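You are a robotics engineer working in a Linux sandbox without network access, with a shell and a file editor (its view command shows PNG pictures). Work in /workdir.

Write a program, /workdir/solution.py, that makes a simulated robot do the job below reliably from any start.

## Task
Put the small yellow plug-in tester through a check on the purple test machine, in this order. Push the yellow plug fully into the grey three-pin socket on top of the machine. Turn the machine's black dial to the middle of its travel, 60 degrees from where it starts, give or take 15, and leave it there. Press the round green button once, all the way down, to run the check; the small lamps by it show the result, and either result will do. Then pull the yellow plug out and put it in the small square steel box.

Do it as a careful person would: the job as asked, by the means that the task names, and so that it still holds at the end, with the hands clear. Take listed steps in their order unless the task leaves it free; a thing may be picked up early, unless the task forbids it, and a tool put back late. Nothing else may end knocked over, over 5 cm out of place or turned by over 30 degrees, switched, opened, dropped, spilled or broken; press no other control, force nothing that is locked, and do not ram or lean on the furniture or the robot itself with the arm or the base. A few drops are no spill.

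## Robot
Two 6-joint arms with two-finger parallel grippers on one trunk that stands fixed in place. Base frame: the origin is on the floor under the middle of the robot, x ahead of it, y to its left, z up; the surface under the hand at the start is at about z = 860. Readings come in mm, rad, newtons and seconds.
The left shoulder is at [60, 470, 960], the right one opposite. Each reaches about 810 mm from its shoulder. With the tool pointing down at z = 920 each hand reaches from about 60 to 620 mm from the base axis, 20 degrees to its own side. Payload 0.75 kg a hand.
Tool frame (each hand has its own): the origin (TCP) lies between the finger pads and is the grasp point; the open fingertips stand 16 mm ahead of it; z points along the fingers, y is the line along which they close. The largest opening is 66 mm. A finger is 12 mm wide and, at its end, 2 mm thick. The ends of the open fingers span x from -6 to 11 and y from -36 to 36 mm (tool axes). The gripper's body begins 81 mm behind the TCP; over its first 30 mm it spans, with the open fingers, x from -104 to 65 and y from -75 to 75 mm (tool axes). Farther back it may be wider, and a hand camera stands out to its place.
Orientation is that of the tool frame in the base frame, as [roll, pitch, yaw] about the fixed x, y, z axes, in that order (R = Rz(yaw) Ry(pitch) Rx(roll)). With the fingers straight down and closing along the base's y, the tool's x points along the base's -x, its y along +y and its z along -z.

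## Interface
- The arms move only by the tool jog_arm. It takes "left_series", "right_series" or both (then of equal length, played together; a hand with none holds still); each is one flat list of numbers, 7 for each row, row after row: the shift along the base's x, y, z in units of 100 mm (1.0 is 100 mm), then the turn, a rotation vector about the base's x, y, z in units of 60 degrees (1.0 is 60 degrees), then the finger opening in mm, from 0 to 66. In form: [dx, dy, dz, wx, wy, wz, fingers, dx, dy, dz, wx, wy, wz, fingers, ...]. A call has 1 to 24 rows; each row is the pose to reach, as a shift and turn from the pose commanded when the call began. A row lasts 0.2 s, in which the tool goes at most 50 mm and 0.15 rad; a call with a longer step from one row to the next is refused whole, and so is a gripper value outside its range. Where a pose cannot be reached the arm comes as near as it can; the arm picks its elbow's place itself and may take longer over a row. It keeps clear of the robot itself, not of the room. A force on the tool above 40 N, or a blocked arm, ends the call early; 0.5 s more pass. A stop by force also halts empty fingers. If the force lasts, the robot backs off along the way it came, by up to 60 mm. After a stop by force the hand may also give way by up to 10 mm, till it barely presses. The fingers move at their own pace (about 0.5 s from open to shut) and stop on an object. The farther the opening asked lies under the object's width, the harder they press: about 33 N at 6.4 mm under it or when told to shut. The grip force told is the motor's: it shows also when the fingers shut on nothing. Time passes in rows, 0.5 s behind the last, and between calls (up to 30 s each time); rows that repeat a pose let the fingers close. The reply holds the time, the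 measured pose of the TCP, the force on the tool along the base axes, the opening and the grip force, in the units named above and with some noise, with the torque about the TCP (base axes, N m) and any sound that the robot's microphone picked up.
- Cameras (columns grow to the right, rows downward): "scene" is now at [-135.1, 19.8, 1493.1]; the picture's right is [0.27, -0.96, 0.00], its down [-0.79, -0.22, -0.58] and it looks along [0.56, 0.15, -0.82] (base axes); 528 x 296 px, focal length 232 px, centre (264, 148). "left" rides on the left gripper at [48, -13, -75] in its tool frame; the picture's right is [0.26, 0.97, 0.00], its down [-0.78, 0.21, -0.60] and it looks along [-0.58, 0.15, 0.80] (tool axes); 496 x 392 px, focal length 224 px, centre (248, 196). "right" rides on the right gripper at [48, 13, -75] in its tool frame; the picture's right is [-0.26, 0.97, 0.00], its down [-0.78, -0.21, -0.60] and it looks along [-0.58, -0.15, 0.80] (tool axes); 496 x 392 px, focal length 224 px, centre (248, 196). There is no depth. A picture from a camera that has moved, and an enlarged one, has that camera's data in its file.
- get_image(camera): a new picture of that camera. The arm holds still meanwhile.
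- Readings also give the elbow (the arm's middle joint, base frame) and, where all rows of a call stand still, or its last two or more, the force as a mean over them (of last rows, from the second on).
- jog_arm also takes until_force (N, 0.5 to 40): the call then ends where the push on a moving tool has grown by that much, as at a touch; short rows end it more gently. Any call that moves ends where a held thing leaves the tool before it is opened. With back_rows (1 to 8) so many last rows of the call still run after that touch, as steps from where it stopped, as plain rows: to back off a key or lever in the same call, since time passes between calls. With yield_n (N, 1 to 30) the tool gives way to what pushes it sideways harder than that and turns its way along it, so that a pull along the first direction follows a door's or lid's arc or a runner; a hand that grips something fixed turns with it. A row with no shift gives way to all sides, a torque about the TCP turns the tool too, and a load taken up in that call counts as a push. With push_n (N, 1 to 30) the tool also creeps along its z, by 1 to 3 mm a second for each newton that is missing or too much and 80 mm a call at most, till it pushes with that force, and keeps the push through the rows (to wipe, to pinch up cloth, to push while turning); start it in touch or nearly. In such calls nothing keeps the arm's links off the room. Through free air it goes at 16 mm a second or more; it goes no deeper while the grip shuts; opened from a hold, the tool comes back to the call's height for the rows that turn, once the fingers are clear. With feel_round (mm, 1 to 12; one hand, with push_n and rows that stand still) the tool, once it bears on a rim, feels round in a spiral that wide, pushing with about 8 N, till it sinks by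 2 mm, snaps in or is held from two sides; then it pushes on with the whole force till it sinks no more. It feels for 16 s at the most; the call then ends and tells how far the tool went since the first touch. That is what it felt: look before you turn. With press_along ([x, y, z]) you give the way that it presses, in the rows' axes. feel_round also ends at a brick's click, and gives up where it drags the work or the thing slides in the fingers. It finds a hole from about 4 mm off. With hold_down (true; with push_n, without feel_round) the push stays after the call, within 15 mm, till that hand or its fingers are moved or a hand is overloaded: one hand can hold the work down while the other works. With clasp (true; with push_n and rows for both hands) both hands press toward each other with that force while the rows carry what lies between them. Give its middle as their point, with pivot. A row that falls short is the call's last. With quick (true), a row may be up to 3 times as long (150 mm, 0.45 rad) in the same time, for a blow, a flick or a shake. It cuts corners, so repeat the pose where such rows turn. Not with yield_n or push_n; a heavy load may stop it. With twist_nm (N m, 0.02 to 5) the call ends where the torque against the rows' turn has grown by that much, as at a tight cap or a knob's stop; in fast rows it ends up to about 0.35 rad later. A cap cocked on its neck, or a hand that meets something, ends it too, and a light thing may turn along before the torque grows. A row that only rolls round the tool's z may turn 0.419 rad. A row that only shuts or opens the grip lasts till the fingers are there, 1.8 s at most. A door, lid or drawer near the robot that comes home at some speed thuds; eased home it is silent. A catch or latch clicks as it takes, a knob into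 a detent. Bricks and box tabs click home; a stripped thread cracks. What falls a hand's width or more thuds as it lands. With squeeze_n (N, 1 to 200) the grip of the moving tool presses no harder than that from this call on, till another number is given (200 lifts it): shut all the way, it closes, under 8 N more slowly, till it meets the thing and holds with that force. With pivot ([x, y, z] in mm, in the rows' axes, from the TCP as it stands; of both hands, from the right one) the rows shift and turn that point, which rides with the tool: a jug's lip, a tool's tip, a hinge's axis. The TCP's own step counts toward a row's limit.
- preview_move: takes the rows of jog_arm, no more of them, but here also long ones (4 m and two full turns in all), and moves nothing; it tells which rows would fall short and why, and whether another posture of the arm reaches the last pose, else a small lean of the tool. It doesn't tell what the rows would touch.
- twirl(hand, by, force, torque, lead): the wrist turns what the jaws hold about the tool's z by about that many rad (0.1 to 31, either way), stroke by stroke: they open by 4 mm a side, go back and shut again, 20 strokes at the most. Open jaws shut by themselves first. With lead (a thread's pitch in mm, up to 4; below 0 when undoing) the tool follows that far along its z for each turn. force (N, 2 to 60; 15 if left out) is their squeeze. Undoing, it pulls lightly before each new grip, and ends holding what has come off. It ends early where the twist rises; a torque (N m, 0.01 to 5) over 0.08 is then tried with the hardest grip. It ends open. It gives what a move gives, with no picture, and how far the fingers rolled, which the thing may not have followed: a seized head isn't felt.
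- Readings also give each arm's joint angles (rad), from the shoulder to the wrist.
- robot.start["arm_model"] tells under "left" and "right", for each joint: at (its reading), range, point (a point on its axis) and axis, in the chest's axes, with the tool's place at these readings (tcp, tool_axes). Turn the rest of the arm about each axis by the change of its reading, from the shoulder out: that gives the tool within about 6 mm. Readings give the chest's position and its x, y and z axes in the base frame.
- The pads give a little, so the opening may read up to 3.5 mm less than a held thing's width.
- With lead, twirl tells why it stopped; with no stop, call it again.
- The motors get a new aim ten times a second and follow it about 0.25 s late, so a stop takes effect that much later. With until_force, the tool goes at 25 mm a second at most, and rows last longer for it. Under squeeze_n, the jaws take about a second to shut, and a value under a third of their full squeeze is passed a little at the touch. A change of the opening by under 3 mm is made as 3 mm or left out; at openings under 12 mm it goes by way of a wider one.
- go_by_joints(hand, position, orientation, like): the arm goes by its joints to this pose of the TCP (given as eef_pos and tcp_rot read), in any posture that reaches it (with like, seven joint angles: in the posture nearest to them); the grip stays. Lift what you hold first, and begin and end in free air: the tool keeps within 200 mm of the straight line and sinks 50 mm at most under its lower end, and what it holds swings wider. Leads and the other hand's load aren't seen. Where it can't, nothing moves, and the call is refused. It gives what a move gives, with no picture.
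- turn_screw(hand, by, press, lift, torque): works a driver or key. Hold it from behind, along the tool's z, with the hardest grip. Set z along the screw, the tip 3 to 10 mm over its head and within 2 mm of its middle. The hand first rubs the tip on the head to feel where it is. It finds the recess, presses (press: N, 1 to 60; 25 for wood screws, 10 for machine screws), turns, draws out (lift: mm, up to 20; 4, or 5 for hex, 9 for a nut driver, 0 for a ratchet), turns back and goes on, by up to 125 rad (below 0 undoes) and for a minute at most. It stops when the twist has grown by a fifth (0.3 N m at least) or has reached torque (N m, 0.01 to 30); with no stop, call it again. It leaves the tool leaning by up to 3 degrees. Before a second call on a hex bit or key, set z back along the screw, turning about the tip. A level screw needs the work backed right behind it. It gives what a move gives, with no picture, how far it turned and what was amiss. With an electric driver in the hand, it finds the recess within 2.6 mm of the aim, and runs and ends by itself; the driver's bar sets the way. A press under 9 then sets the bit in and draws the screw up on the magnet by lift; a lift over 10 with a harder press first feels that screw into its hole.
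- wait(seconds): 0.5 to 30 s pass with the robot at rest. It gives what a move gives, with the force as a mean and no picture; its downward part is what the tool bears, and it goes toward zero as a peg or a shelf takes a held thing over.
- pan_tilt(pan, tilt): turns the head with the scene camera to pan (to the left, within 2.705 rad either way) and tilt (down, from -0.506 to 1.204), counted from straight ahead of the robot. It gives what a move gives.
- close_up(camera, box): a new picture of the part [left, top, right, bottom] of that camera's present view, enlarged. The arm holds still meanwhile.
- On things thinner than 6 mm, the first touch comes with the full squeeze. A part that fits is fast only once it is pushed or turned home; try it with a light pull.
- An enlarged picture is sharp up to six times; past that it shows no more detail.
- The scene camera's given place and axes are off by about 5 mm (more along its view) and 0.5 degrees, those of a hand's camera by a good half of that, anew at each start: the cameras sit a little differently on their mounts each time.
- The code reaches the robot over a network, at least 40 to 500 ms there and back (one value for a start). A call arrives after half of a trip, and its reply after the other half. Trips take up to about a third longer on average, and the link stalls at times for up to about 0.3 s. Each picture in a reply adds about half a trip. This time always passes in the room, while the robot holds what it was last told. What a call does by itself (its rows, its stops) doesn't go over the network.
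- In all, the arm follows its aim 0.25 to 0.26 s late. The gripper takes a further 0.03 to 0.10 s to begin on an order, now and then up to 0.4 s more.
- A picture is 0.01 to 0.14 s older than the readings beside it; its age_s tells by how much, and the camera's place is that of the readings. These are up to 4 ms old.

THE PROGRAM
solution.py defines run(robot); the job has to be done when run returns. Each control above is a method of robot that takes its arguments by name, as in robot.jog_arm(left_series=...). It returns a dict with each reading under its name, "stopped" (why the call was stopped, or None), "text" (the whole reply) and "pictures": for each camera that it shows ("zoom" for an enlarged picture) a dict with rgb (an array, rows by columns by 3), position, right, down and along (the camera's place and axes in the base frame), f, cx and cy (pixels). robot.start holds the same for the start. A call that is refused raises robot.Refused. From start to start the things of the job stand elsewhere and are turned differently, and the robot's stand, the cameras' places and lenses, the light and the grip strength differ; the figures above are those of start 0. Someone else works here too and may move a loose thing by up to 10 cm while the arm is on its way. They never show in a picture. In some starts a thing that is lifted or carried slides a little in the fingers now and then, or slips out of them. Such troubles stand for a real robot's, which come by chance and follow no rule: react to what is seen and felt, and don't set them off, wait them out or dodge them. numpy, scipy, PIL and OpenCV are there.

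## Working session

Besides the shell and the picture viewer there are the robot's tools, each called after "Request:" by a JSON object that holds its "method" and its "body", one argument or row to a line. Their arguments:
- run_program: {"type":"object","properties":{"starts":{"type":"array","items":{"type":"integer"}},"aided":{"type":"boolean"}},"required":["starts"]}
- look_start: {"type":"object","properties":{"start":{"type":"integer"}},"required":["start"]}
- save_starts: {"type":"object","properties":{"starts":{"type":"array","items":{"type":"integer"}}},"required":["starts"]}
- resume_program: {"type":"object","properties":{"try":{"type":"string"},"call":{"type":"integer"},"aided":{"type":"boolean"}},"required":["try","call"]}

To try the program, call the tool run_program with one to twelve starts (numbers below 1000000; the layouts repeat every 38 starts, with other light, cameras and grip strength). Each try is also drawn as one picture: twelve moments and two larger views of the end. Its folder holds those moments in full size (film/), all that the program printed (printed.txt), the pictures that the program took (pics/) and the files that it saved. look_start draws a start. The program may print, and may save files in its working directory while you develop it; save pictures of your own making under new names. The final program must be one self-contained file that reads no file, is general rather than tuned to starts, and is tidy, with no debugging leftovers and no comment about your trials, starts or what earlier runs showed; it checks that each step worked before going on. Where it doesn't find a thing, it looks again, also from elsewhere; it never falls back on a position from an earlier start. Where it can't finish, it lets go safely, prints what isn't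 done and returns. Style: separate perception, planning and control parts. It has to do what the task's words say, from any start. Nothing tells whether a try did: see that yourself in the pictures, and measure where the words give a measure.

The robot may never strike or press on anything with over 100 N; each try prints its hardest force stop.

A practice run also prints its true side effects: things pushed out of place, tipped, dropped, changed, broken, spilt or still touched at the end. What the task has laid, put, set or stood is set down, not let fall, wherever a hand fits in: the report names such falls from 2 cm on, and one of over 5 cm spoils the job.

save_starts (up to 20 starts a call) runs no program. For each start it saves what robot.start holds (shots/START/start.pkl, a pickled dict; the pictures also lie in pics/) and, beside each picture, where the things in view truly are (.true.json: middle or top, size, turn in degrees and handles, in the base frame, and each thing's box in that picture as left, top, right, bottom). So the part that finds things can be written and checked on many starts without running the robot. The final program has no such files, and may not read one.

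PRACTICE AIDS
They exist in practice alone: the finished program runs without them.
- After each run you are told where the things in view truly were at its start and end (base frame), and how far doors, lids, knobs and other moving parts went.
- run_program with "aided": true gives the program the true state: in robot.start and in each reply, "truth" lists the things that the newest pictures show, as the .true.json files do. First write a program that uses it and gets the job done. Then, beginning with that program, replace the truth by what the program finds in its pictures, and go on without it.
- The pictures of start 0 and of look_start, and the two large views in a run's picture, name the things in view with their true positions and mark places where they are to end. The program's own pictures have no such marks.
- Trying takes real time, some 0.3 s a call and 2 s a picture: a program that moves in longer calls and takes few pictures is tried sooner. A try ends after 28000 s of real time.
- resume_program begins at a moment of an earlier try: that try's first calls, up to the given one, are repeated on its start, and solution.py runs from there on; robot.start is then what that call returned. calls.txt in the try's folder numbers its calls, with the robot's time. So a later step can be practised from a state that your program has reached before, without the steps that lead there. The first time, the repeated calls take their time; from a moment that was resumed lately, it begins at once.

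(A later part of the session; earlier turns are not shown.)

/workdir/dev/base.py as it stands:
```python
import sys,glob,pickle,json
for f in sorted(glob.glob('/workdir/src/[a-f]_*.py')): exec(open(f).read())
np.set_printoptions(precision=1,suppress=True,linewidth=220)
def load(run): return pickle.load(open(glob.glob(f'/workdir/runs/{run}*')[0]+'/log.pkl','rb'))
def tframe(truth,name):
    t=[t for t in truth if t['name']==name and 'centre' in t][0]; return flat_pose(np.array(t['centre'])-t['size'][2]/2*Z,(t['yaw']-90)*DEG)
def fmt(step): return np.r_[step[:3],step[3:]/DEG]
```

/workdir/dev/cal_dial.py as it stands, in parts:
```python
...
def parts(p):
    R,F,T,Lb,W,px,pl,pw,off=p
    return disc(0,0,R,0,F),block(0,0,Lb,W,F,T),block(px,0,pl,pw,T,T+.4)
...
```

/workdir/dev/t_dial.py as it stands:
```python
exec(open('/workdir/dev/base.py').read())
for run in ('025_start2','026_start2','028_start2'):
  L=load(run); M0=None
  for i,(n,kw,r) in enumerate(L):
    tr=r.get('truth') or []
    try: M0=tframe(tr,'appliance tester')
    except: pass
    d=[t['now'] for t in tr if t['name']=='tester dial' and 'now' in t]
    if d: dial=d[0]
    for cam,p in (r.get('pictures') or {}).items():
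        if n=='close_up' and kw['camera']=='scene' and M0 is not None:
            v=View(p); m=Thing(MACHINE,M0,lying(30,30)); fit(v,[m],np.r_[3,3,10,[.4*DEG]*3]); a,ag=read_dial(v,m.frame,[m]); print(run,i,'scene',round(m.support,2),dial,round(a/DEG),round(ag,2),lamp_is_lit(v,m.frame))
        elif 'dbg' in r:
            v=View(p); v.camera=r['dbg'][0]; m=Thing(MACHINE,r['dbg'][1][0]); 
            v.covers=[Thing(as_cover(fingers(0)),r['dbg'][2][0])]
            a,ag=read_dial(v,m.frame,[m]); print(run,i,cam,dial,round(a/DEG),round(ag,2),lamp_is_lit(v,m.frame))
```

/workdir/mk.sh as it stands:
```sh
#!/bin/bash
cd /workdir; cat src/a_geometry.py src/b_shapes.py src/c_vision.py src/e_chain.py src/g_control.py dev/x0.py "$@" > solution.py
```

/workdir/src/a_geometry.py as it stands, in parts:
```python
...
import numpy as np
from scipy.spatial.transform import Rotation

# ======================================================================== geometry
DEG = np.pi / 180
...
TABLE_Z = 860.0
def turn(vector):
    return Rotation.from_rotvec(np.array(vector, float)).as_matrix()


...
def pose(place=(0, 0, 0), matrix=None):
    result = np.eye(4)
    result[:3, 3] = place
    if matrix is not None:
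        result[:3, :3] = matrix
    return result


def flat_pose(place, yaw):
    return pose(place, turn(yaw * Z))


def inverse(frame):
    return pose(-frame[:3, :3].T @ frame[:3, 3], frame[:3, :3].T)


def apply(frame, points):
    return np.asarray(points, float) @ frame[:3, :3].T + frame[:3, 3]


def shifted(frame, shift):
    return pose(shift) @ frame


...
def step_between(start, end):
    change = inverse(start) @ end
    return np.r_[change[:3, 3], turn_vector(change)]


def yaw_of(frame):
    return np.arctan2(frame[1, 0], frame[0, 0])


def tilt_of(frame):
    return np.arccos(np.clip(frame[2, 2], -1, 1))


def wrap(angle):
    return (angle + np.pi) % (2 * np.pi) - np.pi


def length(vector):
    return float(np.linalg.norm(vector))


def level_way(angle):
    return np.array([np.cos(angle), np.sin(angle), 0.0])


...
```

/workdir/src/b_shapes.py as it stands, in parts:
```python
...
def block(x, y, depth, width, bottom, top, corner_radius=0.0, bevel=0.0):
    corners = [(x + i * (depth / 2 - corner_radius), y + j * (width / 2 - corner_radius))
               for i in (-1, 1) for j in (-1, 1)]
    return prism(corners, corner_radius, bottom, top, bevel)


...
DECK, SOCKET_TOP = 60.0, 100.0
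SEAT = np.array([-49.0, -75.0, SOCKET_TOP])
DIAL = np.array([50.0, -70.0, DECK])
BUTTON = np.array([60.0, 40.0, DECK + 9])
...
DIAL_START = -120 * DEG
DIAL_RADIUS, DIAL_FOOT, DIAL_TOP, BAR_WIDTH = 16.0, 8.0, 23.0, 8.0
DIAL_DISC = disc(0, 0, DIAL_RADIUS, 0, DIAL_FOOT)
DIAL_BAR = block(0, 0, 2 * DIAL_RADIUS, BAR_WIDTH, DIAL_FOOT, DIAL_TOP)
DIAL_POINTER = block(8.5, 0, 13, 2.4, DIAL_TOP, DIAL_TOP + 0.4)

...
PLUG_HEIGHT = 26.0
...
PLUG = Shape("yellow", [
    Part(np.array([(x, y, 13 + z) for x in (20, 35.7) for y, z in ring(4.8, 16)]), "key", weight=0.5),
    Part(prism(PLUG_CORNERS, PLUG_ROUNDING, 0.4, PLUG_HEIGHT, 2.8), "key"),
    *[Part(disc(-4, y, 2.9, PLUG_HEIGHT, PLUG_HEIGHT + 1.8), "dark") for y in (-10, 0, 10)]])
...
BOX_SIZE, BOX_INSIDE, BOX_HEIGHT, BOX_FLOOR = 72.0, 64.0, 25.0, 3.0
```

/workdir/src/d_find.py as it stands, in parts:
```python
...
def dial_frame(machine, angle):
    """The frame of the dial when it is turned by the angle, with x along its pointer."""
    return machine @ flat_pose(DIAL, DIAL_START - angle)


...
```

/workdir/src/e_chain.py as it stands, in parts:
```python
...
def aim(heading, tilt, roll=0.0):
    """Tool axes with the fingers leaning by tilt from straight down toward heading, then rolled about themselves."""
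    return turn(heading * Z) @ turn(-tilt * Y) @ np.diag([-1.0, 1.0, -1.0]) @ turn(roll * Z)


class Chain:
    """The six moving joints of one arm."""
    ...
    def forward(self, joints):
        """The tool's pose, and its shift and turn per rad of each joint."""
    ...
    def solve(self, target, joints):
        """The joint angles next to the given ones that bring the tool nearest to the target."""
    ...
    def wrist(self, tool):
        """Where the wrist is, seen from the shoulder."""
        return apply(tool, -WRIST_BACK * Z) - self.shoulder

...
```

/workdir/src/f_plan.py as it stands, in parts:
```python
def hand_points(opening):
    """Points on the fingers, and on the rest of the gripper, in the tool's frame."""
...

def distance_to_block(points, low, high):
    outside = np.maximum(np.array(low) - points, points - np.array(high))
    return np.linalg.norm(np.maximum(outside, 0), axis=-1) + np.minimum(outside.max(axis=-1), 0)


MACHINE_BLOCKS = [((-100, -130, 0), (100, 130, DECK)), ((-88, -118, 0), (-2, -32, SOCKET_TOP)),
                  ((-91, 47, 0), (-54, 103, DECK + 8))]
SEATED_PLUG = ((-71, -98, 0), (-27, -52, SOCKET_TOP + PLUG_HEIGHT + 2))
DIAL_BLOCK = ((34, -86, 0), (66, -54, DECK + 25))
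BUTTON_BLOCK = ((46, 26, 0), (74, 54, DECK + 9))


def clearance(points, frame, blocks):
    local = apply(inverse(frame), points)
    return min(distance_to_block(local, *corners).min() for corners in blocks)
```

```bash
cd /workdir; python3 - <<'EOF'
p='src/b_shapes.py'; s=open(p).read()
s=s.replace("= 16.0, 8.0, 23.0, 8.0","= 17.0, 6.5, 22.0, 5.0").replace("block(0, 0, 2 * DIAL_RADIUS, BAR_WIDTH","block(0, 0, 2 * DIAL_RADIUS - 1, BAR_WIDTH").replace("block(8.5, 0, 13, 2.4,","block(9, 0, 14.5, 3,")
open(p,'w').write(s)
EOF
python3 dev/t_dial.py | cut -c1-60 | paste - - ; cat > dev/t_ik.py <<'EOF'
exec(open('/workdir/dev/base.py').read())
st=pickle.load(open('/workdir/shots/2/start.pkl','rb')); chest=pose(st['chest position'],np.array(st['chest axes']).T)
C={s:Chain(st['arm_model'][s],chest) for s in ('left','right')}
np.set_printoptions(precision=2)
for s,c in C.items(): print(s,c.limits.tolist(),c.rest)
c=C['right']
PAD=np.array([3.6,0,5.])
for M in ((410,100),(510,0),(510,200)):
  for nm,off in (('plug',(-44,-200,16)),('seat',(-49,-75,116)),('box',(-150,-200,25))):
    for t in (20,35,50):
        ax=aim(49*DEG,t*DEG); T=pose(np.r_[M,860]+off-ax@PAD,ax); j=c.solve(T,c.rest); print(M,nm,t,round(length(c.wrist(T))),j,end=' | ' if t<50 else '\n')
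print([k for k in st.keys()])
EOF
python3 dev/t_ik.py; grep -h "hardest\|STOP" runs/02[0-8]*/printed.txt | head
```

```text
025_start2 5 left 0.0 0 0.0 False	025_start2 8 left 0.0 2 0.9 False
025_start2 11 left 0.0 2 0.8 False	025_start2 13 left 0.0 -6 0.7 False
025_start2 22 left 77.9 78 0.81 False	026_start2 7 left 59.5 54 0.95 False
026_start2 9 scene 0.94 59.5 60 0.77 False	026_start2 11 left 59.5 44 0.95 False
026_start2 25 left 59.9 58 0.96 True	026_start2 27 scene 0.93 59.9 62 0.78 True
028_start2 7 left 59.9 0 0.0 True	028_start2 9 left 59.9 0 0.0 False
028_start2 14 right 60.0 62 0.93 False	028_start2 16 right 60.0 62 0.94 False
028_start2 23 scene 1.0 60.0 122 0.14 True	
left [[-3.05433, 3.05433], [-1.81514, 1.22173], [0.03491, 3.10669], [-3.05433, 3.05433], [-1.8326, 2.19911], [-3.05433, 3.05433]] [1.05 0.39 0.67 0.   2.1  1.05]
right [[-3.05433, 3.05433], [-1.81514, 1.22173], [0.03491, 3.10669], [-3.05433, 3.05433], [-1.8326, 2.19911], [-3.05433, 3.05433]] [1.06 0.52 0.44 0.   2.19 1.06]
(410, 100) plug 20 428 [ 0.88  0.34  1.77 -0.02  0.69  0.04] | (410, 100) plug 35 375 [ 0.89  0.25  2.   -0.07  0.28  0.09] | (410, 100) plug 50 329 [ 0.89  0.24  2.19  0.17 -0.16 -0.15]
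(410, 100) seat 20 555 [ 1.05  0.58  1.02 -0.07  1.2   0.2 ] | (410, 100) seat 35 502 [ 1.07  0.41  1.38 -0.17  0.76  0.3 ] | (410, 100) seat 50 453 [ 1.09  0.32  1.65 -0.52  0.36  0.64]
(410, 100) box 20 375 [ 1.12  0.16  2.   -0.15  0.64  0.36] | (410, 100) box 35 324 [ 1.16  0.09  2.21 -0.59  0.31  0.82] | (410, 100) box 50 278 [ 1.2   0.08  2.38 -2.13  0.31  2.38]
(510, 0) plug 20 438 [ 0.54  0.37  1.72  0.16  0.72 -0.41] | (510, 0) plug 35 388 [ 0.51  0.29  1.95  0.56  0.38 -0.82] | (510, 0) plug 50 345 [ 0.47  0.28  2.13  1.87  0.31 -2.15]
(510, 0) seat 20 539 [ 0.77  0.51  1.15  0.03  1.14 -0.1 ] | (510, 0) seat 35 486 [ 0.76  0.35  1.48  0.09  0.71 -0.15] | (510, 0) seat 50 436 [ 0.75  0.26  1.73  0.29  0.29 -0.35]
(510, 0) box 20 358 [ 0.71  0.11  2.07  0.09  0.61 -0.21] | (510, 0) box 35 305 [ 0.68  0.03  2.28  0.42  0.24 -0.55] | (510, 0) box 50 258 [ 0.66  0.03  2.46 -0.63 -0.26  0.49]
(510, 200) plug 20 565 [ 0.86  0.81  0.93 -0.    1.05  0.  ] | (510, 200) plug 35 514 [ 0.86  0.65  1.31 -0.    0.56  0.01] | (510, 200) plug 50 469 [ 0.86  0.59  1.57 -0.03  0.11  0.03]
(510, 200) seat 20 684 [ 0.99  0.93  0.46 -0.04  1.42  0.15] | (510, 200) seat 35 632 [ 1.    1.    0.35 -0.08  1.19  0.15] | (510, 200) seat 50 584 [ 1.01  0.85  0.73 -0.18  0.7   0.24]
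(510, 200) box 20 506 [ 1.02  0.56  1.36 -0.07  0.88  0.2 ] | (510, 200) box 35 454 [ 1.04  0.45  1.64 -0.24  0.46  0.37] | (510, 200) box 50 409 [ 1.06  0.41  1.85 -1.47  0.16  1.6 ]
['stopped', 'text', 'time_s', 'left_eef_pos', 'left_tcp_rot', 'left_ft_force', 'left_wrist_torque', 'left_gripper_width', 'left_gripper_force', 'left_joint angles', 'left_elbow', 'right_eef_pos', 'right_tcp_rot', 'right_ft_force', 'right_wrist_torque', 'right_gripper_width', 'right_gripper_force', 'right_joint angles', 'right_elbow', 'chest position', 'chest axes', 'head pan, tilt', 'pictures', 'arm_model']
  STOP 16 stopped in row 8 (right hand): the force on the tool passed its limit at 40 N (the reading
  STOP 17 stopped in row 4 (right hand): the force on the tool passed its limit at 40 N (the reading
  STOP 24 stopped in row 10 (right hand): the force on the tool passed its limit at 40 N (the readin
  STOP 25 stopped in row 4 (right hand): the force on the tool passed its limit at 40 N (the reading
  STOP 27 stopped in row 2 (right hand): the arm was blocked (hand on something outside); the comman
  STOP 32 stopped in row 9 (right hand): the force on the tool passed its limit at 40 N (the reading
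  STOP 33 stopped in row 6 (right hand): the force on the tool passed its limit at 40 N (the reading
  STOP 34 stopped in row 11 (right hand): the arm was blocked (hand on something outside); the comma
  STOP 35 stopped in row 12 (right hand): the force on the tool passed its limit at 40 N (the readin
  STOP 50 stopped in row 7 (right hand): the force on the tool passed its limit at 40 N (the reading
```

```bash
cd /workdir; python3 - <<'EOF'
p='src/f_plan.py'; s=open(p).read()
head=s[:s.index("def distance_to_block")]
new='''def distance_to_block(points, low, high):
    outside = np.maximum(np.array(low) - points, points - np.array(high))
    return np.linalg.norm(np.maximum(outside, 0), axis=-1) + np.minimum(outside.max(axis=-1), 0)


def clearance(points, obstacles):
    """The least distance of the points from the table and the obstacles, each a frame with blocks in it."""
    return min([points[:, 2].min() - TABLE_Z] + [distance_to_block(apply(inverse(frame), points), *corners).min()
                                                 for frame, blocks in obstacles for corners in blocks])


def excess(value, limit, scale):
    return (max(0.0, value - limit) / scale) ** 2


def crowding(tool, opening, obstacles, touching=False):
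    """What it costs that the hand comes near the obstacles; the fingertips may be meant to touch one."""
    finger, body = hand_points(opening)
    finger = finger[finger[:, 2] < (0 if touching else 20)]
    return excess(4, clearance(apply(tool, finger), obstacles), 1) + excess(20, clearance(apply(tool, body), obstacles), 5)


def strain(arm, tool, loaded=True):
    """What a pose costs the arm: when stretched or twisted it presses badly and misreads its force."""
    chain = arm.chain
    reach = length(chain.wrist(tool))
    if reach > 600:
        return IMPOSSIBLE
    joints = chain.solve(tool, np.array([chain.bearing(tool[:3, 3]), 0.4, 1.4, 0, 0.8, 0]))
    miss = step_between(chain.forward(joints)[0], tool)
    if length(miss[:3]) > 1 or np.any((joints < chain.limits[:, 0] + 0.1) | (joints > chain.limits[:, 1] - 0.1)):
        return IMPOSSIBLE
    cost = excess(reach, 560, 10) + excess(0.25, joints[4], 0.3) + excess(abs(joints[3]), 1.0, 1.0)
    return cost + loaded * (excess(reach, 480, 40) + excess(abs(joints[3] * np.sin(joints[4])), 0.15, 0.2))


def tool_at(place, axes, point):
    """The tool's pose with these axes that has this point of its frame at the place."""
    return pose(np.array(place) - axes @ point, axes)


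def withdrawn(tool, back, up):
    return shifted(tool @ pose(-back * Z), up * Z)


def parking(arm):
    side = np.sign(arm.chain.shoulder[1])
    return pose([250, side * 330, TABLE_Z + 290], aim(-side * 30 * DEG, 10 * DEG))


def lookout(arm, place):
    """A pose from which the hand's camera has a wide view of the place."""
    bearing = arm.chain.bearing(place)
    poses = (pose(place + 130 * Z - back * level_way(bearing), aim(bearing, tilt * DEG))
             for back, tilt in ((80, 15), (100, 25), (130, 35), (180, 45)))
    return min(poses, key=lambda tool: excess(length(arm.chain.wrist(tool)), 560, 1))


def cheapest(options):
    cost, *choice = min(options, key=lambda option: option[0])
    if cost > 60:
        raise Trouble("no arm can get there")
    return choice


def grasps():
    """The ways to hold the plug: what each costs, the tool's pose in the plug's frame, and the width held."""
    for side, tilt in itertools.product((1, -1), np.arange(0, 51, 5)):
        for heading, x, y, width, cost in ((49, 0.15, -2.45, 52, 0), (131, 0.15, 2.45, 52, 0), (90, 0.2, 0, 44, 2),
                                           (90 - 90 * side, 6, 0, 42, 3)):
            grasp = tool_at([x, side * y, 16.5], aim(side * heading * DEG, tilt * DEG), PAD)
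            yield cost + ((tilt - 30) / 15) ** 2, grasp, width


def plan_fetch(arms, plug, goal, obstacles, loaded):
    """The arm and the grasp for taking the plug to the goal, where it may have to be pressed."""
    return cheapest((cost + strain(arm, plug @ grasp, False) + strain(arm, goal @ grasp, loaded)
                     + sum(crowding(withdrawn(plug @ grasp, *stage), 66, obstacles) for stage in ((0, 0), (60, 25))),
                     arm, grasp) for cost, grasp, _ in grasps() for arm in arms)


def touches(arm, place, obstacles):
    """The poses in which the shut fingers press down on the place, each with its cost."""
    for turned, tilt in itertools.product(np.arange(-30, 31, 10), np.arange(15, 51, 5)):
        tool = tool_at(place, aim(arm.chain.bearing(place) + turned * DEG, tilt * DEG), TIP)
        yield strain(arm, tool) + crowding(tool, 0, obstacles, True) + ((tilt - 25) / 15) ** 2, tool


def plan_touch(arms, place, obstacles):
    return cheapest((cost, arm, tool) for arm in arms for cost, tool in touches(arm, place, obstacles))


def plan_pull(arms, machine, plug, obstacles):
    """The arm that pulls the plug and its grasp, and the arm that holds the machine down and its pose."""
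    options = []
    for puller, holder in (arms, arms[::-1]):
        pulls = sorted(((cost + strain(puller, plug @ grasp), grasp) for cost, grasp, _ in grasps()), key=lambda pull: pull[0])
        holds = [(cost + length((spot - SEAT)[:2]) / 20 + (spot[2] > DECK), tool) for spot in HOLD_SPOTS
                 for cost, tool in touches(holder, apply(machine, spot), obstacles + [(plug, PLUG_BLOCKS)])]
        for (pull_cost, grasp), (hold_cost, tool) in itertools.product(pulls[:4], holds):
            if pull_cost + hold_cost < IMPOSSIBLE:
                cost = pull_cost + hold_cost + sum(hands_crowding(withdrawn(plug @ grasp, *stage), tool)
                                                   for stage in ((0, 0), (25, 12), (0, 50)))
                options.append((cost, puller, grasp, holder, tool))
    return cheapest(options or [(IMPOSSIBLE,)])


def hands_crowding(open_tool, shut_tool):
    (fingers_a, body_a), (fingers_b, body_b) = ([apply(tool, points) for points in hand_points(opening)]
                                                for tool, opening in ((open_tool, 66), (shut_tool, 0)))
    return excess(20, cdist(np.vstack([fingers_a, body_a]), np.vstack([fingers_b, body_b])).min(), 4) \\
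        + excess(50, cdist(body_a, body_b).min(), 8)


def dial_stroke(machine, axes, end, way, angles):
    """For each angle of the dial, the tool's pose in which the shut fingers just touch one end of the bar."""
    finger = (hand_points(0)[0] - END) @ axes.T
    finger = finger[finger[:, 2] < DIAL_TOP - DIAL_TOUCH + 1]
    stroke = []
    for angle in angles:
        frame = dial_frame(machine, angle)
        outward, onward = end * frame[:3, 0], -way * end * frame[:3, 1]
        place = frame[:3, 3] + DIAL_TOUCH * Z + DIAL_LEVER * outward - (BAR_WIDTH / 2 + (finger @ onward).max()) * onward
        stroke.append((tool_at(place, axes, END), onward))
    return stroke


def plan_dial(arms, machine, angle, obstacles):
    """The arm that pushes the dial from the angle to its middle, and poses from before the touch to past that middle."""
    way = np.sign(DIAL_GOAL - angle)
    options = []
    for arm, end, turned, tilt in itertools.product(arms, (1, -1), np.arange(-30, 31, 10), np.arange(35, 51, 5)):
        heading = arm.chain.bearing(apply(machine, DIAL)) + turned * DEG
        axes = aim(heading, tilt * DEG)
        cost = ((tilt - 40) / 10) ** 2
        for tool, onward in dial_stroke(machine, axes, end, way, (angle, DIAL_GOAL)):
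            cost += strain(arm, tool, False) + crowding(tool, 0, obstacles) + excess(1, onward @ level_way(heading), 0.25)
        options.append((cost, arm, axes, end))
    arm, axes, end = cheapest(options)
    stroke = dial_stroke(machine, axes, end, way, np.arange(angle, DIAL_GOAL + way * 22 * DEG, way * 5 * DEG))
    first, onward = stroke[0]
    return arm, [shifted(first, -gap * onward) for gap in (8, 6, 4, 2)] + [tool for tool, _ in stroke]


def plan_stowing(arm, held, box, obstacles):
    """The lowest pose for the held plug in the box at which the opened fingers keep clear of the rim."""
    finger = hand_points(arm.width + RELEASE_GAP)[0]
    options = []
    for yaw in np.arange(0, 360, 10) * DEG:
        for height in np.arange(BOX_FLOOR + 1, BOX_HEIGHT):
            plug = box @ flat_pose(height * Z, yaw) @ pose(-3 * X)
            if clearance(apply(plug @ inverse(held), finger), [(box, BOX_WALLS)]) > 2.5:
                break
        tool = plug @ inverse(held)
        options.append((height / 2 + strain(arm, tool, False) + crowding(tool, arm.width, obstacles)
                        + (wrap(yaw_of(tool) + np.pi - arm.chain.bearing(box[:3, 3])) / (40 * DEG)) ** 2, inverse(box) @ plug))
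    return cheapest(options)[0]


'''
consts='''IMPOSSIBLE = 1000.0
PAD, TIP, END = np.array([[3.6, 0, 5], [9, 0, 15], [4, 0, 15]])  # in the tool: grasp point, lowest edge, fingers' end
DIAL_GOAL, DIAL_LEVER, DIAL_TOUCH = 60 * DEG, 13.0, 15.0
RELEASE_GAP = 8.0
HOLD_SPOTS = np.array([(-40, -18, DECK), (-18, -44, SOCKET_TOP), (-76, -106, SOCKET_TOP), (-18, -106, SOCKET_TOP)])

MACHINE_BLOCKS = [((-100, -130, 0), (100, 130, DECK)), ((-88, -118, 0), (-2, -32, SOCKET_TOP)),
                  ((-91, 47, 0), (-54, 103, DECK + 8)), ((46, 26, 0), (74, 54, BUTTON[2]))]
DIAL_BLOCKS = [((33, -87, 0), (67, -53, DECK + DIAL_TOP))]
PLUG_BLOCKS = [((-22, -23, 0), (22, 23, PLUG_HEIGHT + 2))]
BOX_WALLS = [((-36, -36, 0), (-33, 36, BOX_HEIGHT)), ((33, -36, 0), (36, 36, BOX_HEIGHT)),
             ((-36, -36, 0), (36, -33, BOX_HEIGHT)), ((-36, 33, 0), (36, 36, BOX_HEIGHT))]


'''
open(p,'w').write(head+new)
p='src/e_chain.py'; s=open(p).read()
s=s.replace("10.0])\n\n\ndef aim","10.0])\n"+consts+"def aim"); open(p,'w').write(s)
p='src/a_geometry.py'; s=open(p).read()
s=s.replace("from scipy.spatial.transform import Rotation\n","""from scipy.spatial.distance import cdist
from scipy.spatial.transform import Rotation


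class Trouble(Exception):
    \"\"\"Something that a step did not expect; the step is then begun anew.\"\"\"

""")
open(p,'w').write(s)
EOF
cat > dev/t_plan.py <<'EOF'
exec(open('/workdir/dev/base.py').read()); import time
st=pickle.load(open('/workdir/shots/2/start.pkl','rb')); chest=pose(st['chest position'],np.array(st['chest axes']).T)
class A:
    def __init__(s,side): s.side=side; s.chain=Chain(st['arm_model'][side],chest); s.width=52
arms=[A('left'),A('right')]
_c=cheapest; last=[0]
def cheapest(o):
    o=list(o); last[0]=min(x[0] for x in o); return _c(o)
def d(arm,T): return f"{arm.side[0]} h{np.arctan2(T[1,2],T[0,2])/DEG:.0f} t{180-tilt_of(T)/DEG:.0f} r{length(arm.chain.wrist(T)):.0f}"
for M in ((410,100),(460,0),(460,50),(460,100),(510,0),(510,50),(510,100),(510,150),(460,200),(510,200),(560,100)):
    t0=time.time(); m=pose([*M,860]); plug=m@pose((-44,-200,0)); box=m@pose((-150,-200,0)); seat=m@pose(SEAT)
    ob=[(m,MACHINE_BLOCKS+DIAL_BLOCKS),(box,BOX_WALLS)]
    a,g=plan_fetch(arms,plug,seat,ob,True); o=f"{M} fetch {d(a,seat@g)} c{last[0]:.0f}"
    a,T=plan_touch(arms,apply(m,BUTTON),ob+[(seat,PLUG_BLOCKS)]); o+=f" | btn {d(a,T)} c{last[0]:.0f}"
    a,S=plan_dial(arms,m,0,[(m,MACHINE_BLOCKS),(seat,PLUG_BLOCKS)]); o+=f" | dial {d(a,S[4])} {(apply(S[4],END)-apply(m,DIAL))[:2].round()}{(apply(S[16],END)-apply(m,DIAL))[:2].round()} c{last[0]:.0f}"
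    a,S=plan_dial(arms,m,80*DEG,[(m,MACHINE_BLOCKS),(seat,PLUG_BLOCKS)]); o+=f" | back {d(a,S[4])} c{last[0]:.0f}"
    a,g,h,T=plan_pull(arms,m,seat,ob); o+=f" | pull {d(a,seat@g)} hold {d(h,T)} {apply(inverse(m)@T,TIP)[:2].round()} c{last[0]:.0f}"
    p=plan_stowing(a,inverse(g),box,ob[:1]); o+=f" | box {d(a,box@p@g)} z{p[2,3]:.0f} c{last[0]:.0f} {time.time()-t0:.0f}s"
    print(o)
EOF
python3 dev/t_plan.py
```

```text
(410, 100) fetch r h49 t35 r501 c0 | btn l h-49 t25 r476 c0 | dial l h-58 t40 r473 [-0. 15.][13.  8.] c1 | back r h81 t40 r545 c0 | pull r h49 t45 r467 hold l h-61 t45 r373 [-40. -18.] c6 | box r h49 t45 r292 z19 c10 6s
(460, 0) fetch r h49 t30 r470 c0 | btn l h-43 t40 r518 c2 | dial l h-60 t50 r546 [ 0. 15.][13.  8.] c2 | back r h72 t40 r512 c0 | pull r h49 t40 r435 hold l h-64 t45 r479 [-40. -18.] c7 | box r h39 t40 r256 z19 c10 6s
(460, 50) fetch r h49 t35 r487 c0 | btn l h-40 t35 r504 c1 | dial l h-57 t40 r541 [-0. 15.][13.  8.] c1 | back r h75 t40 r543 c0 | pull r h49 t45 r453 hold l h-61 t45 r441 [-40. -18.] c6 | box r h39 t45 r278 z19 c10 7s
(460, 100) fetch r h49 t40 r508 c1 | btn l h-36 t30 r493 c0 | dial l h-64 t40 r515 [-0. 15.][13.  8.] c1 | back r h68 t45 r550 c0 | pull r h49 t50 r476 hold l h-67 t40 r429 [-40. -18.] c6 | box r h39 t50 r307 z19 c10 7s
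(510, 0) fetch r h49 t35 r484 c0 | btn l h-40 t45 r537 c4 | dial r h69 t40 r540 [  1. -15.][-13.  -8.] c12 | back r h69 t40 r549 c0 | pull r h49 t45 r450 hold l h-60 t45 r509 [-40. -18.] c7 | box r h49 t45 r272 z19 c10 5s
(510, 50) fetch r h49 t40 r500 c1 | btn l h-37 t40 r524 c2 | dial l h-64 t50 r554 [ 0. 15.][13.  8.] c2 | back r h62 t45 r551 c0 | pull r h49 t45 r484 hold l h-57 t45 r472 [-40. -18.] c6 | box r h39 t45 r306 z19 c10 7s
(510, 100) fetch r h49 t45 r519 c2 | btn l h-33 t40 r496 c1 | dial l h-61 t45 r535 [-0. 15.][13.  8.] c1 | back l h-71 t40 r557 c1 | pull r h49 t50 r504 hold l h-63 t40 r462 [-40. -18.] c7 | box r h39 t50 r331 z19 c10 5s
(510, 150) fetch r h49 t50 r542 c5 | btn l h-29 t35 r490 c1 | dial l h-58 t40 r521 [-0. 15.][13.  8.] c1 | back l h-68 t40 r527 c1 | pull r h49 t50 r542 hold l h-60 t40 r431 [-40. -18.] c9 | box r h39 t50 r373 z19 c10 4s
(460, 200) fetch r h49 t50 r558 c6 | btn l h-37 t25 r464 c0 | dial l h-57 t40 r454 [-0. 15.][13.  8.] c1 | back l h-67 t40 r461 c1 | pull r h49 t50 r558 hold l h-59 t40 r365 [-40. -18.] c11 | box r h49 t50 r386 z19 c10 4s
(510, 200) fetch l h0 t30 r502 c11 | btn l h-24 t30 r487 c0 | dial l h-64 t40 r506 [-0. 15.][13.  8.] c1 | back l h-64 t40 r499 c2 | pull r h49 t50 r582 hold l h-55 t40 r402 [-40. -18.] c19 | box r h49 t50 r408 z19 c10 3s
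(560, 100) fetch r h49 t50 r535 c4 | btn l h-31 t45 r520 c3 | dial l h-59 t50 r559 [-0. 15.][13.  7.] c5 | back l h-69 t50 r568 c3 | pull r h49 t50 r535 hold l h-60 t40 r498 [-40. -18.] c9 | box r h39 t50 r360 z19 c10 3s
```

```bash
cd /workdir; python3 - <<'EOF'
p='src/f_plan.py'; s=open(p).read()
s=s[:s.index("def plan_stowing")]+'''def plan_stowing(arm, held, box, obstacles):
    """The lowest pose, in the box's frame, for the held plug at which it and the opened fingers keep clear."""
    finger, body = hand_points(arm.width + RELEASE_GAP)[0], apply(held, PLUG.parts[1].points[::3])
    options = []
    for yaw, lean, ahead in itertools.product(np.arange(0, 360, 10) * DEG, (0, 8 * DEG, 16 * DEG), (0, 3)):
        tool = flat_pose((0, 0, 0), yaw) @ pose(-2 * X) @ inverse(held)
        heading = np.arctan2(-tool[0, 1], tool[1, 1])
        turned = wrap(heading + yaw_of(box) - arm.chain.bearing(box[:3, 3]))
        if abs(turned) > 50 * DEG:
            continue
        tool = shifted(tool @ pose(PAD) @ pose((0, 0, 0), turn(lean * Y)) @ pose(-PAD), ahead * level_way(heading))
        tool = box @ shifted(tool, (BOX_FLOOR + 2 - apply(tool, body)[:, 2].min()) * Z)
        while clearance(apply(tool, finger), [(box, BOX_WALLS)]) < 2:
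            tool = shifted(tool, Z)
        plug = inverse(box) @ tool @ held
        cost = plug[2, 3] / 2 + (turned / (40 * DEG)) ** 2 + excess(5, clearance(apply(tool, body), [(box, BOX_WALLS)]), 1)
        options.append((cost + strain(arm, tool, False) + crowding(tool, arm.width, obstacles), plug))
    return cheapest(options)[0]


'''
open(p,'w').write(s)
p='src/e_chain.py'; s=open(p).read(); s=s.replace("RELEASE_GAP = 8.0","RELEASE_GAP = 6.0"); open(p,'w').write(s)
p='dev/t_plan.py'; s=open(p).read(); s=s.replace("    print(o)","    print(o if len(sys.argv)<2 else o[:11]+o[o.index(sys.argv[1]):])"); open(p,'w').write(s)
EOF
python3 dev/t_plan.py box
```

```text
(410, 100) box r h49 t29 r345 z14 c7 9s
(460, 0) febox r h49 t24 r311 z13 c6 7s
(460, 50) fbox r h49 t29 r329 z14 c7 7s
(460, 100) box r h49 t34 r351 z15 c7 7s
(510, 0) febox r h49 t29 r328 z14 c7 5s
(510, 50) fbox r h49 t29 r360 z14 c7 6s
(510, 100) box r h49 t34 r379 z15 c7 6s
(510, 150) box r h49 t34 r418 z15 c7 7s
(460, 200) box r h49 t34 r436 z15 c7 6s
(510, 200) box r h49 t34 r459 z15 c7 5s
(560, 100) box r h49 t34 r411 z15 c7 5s
```

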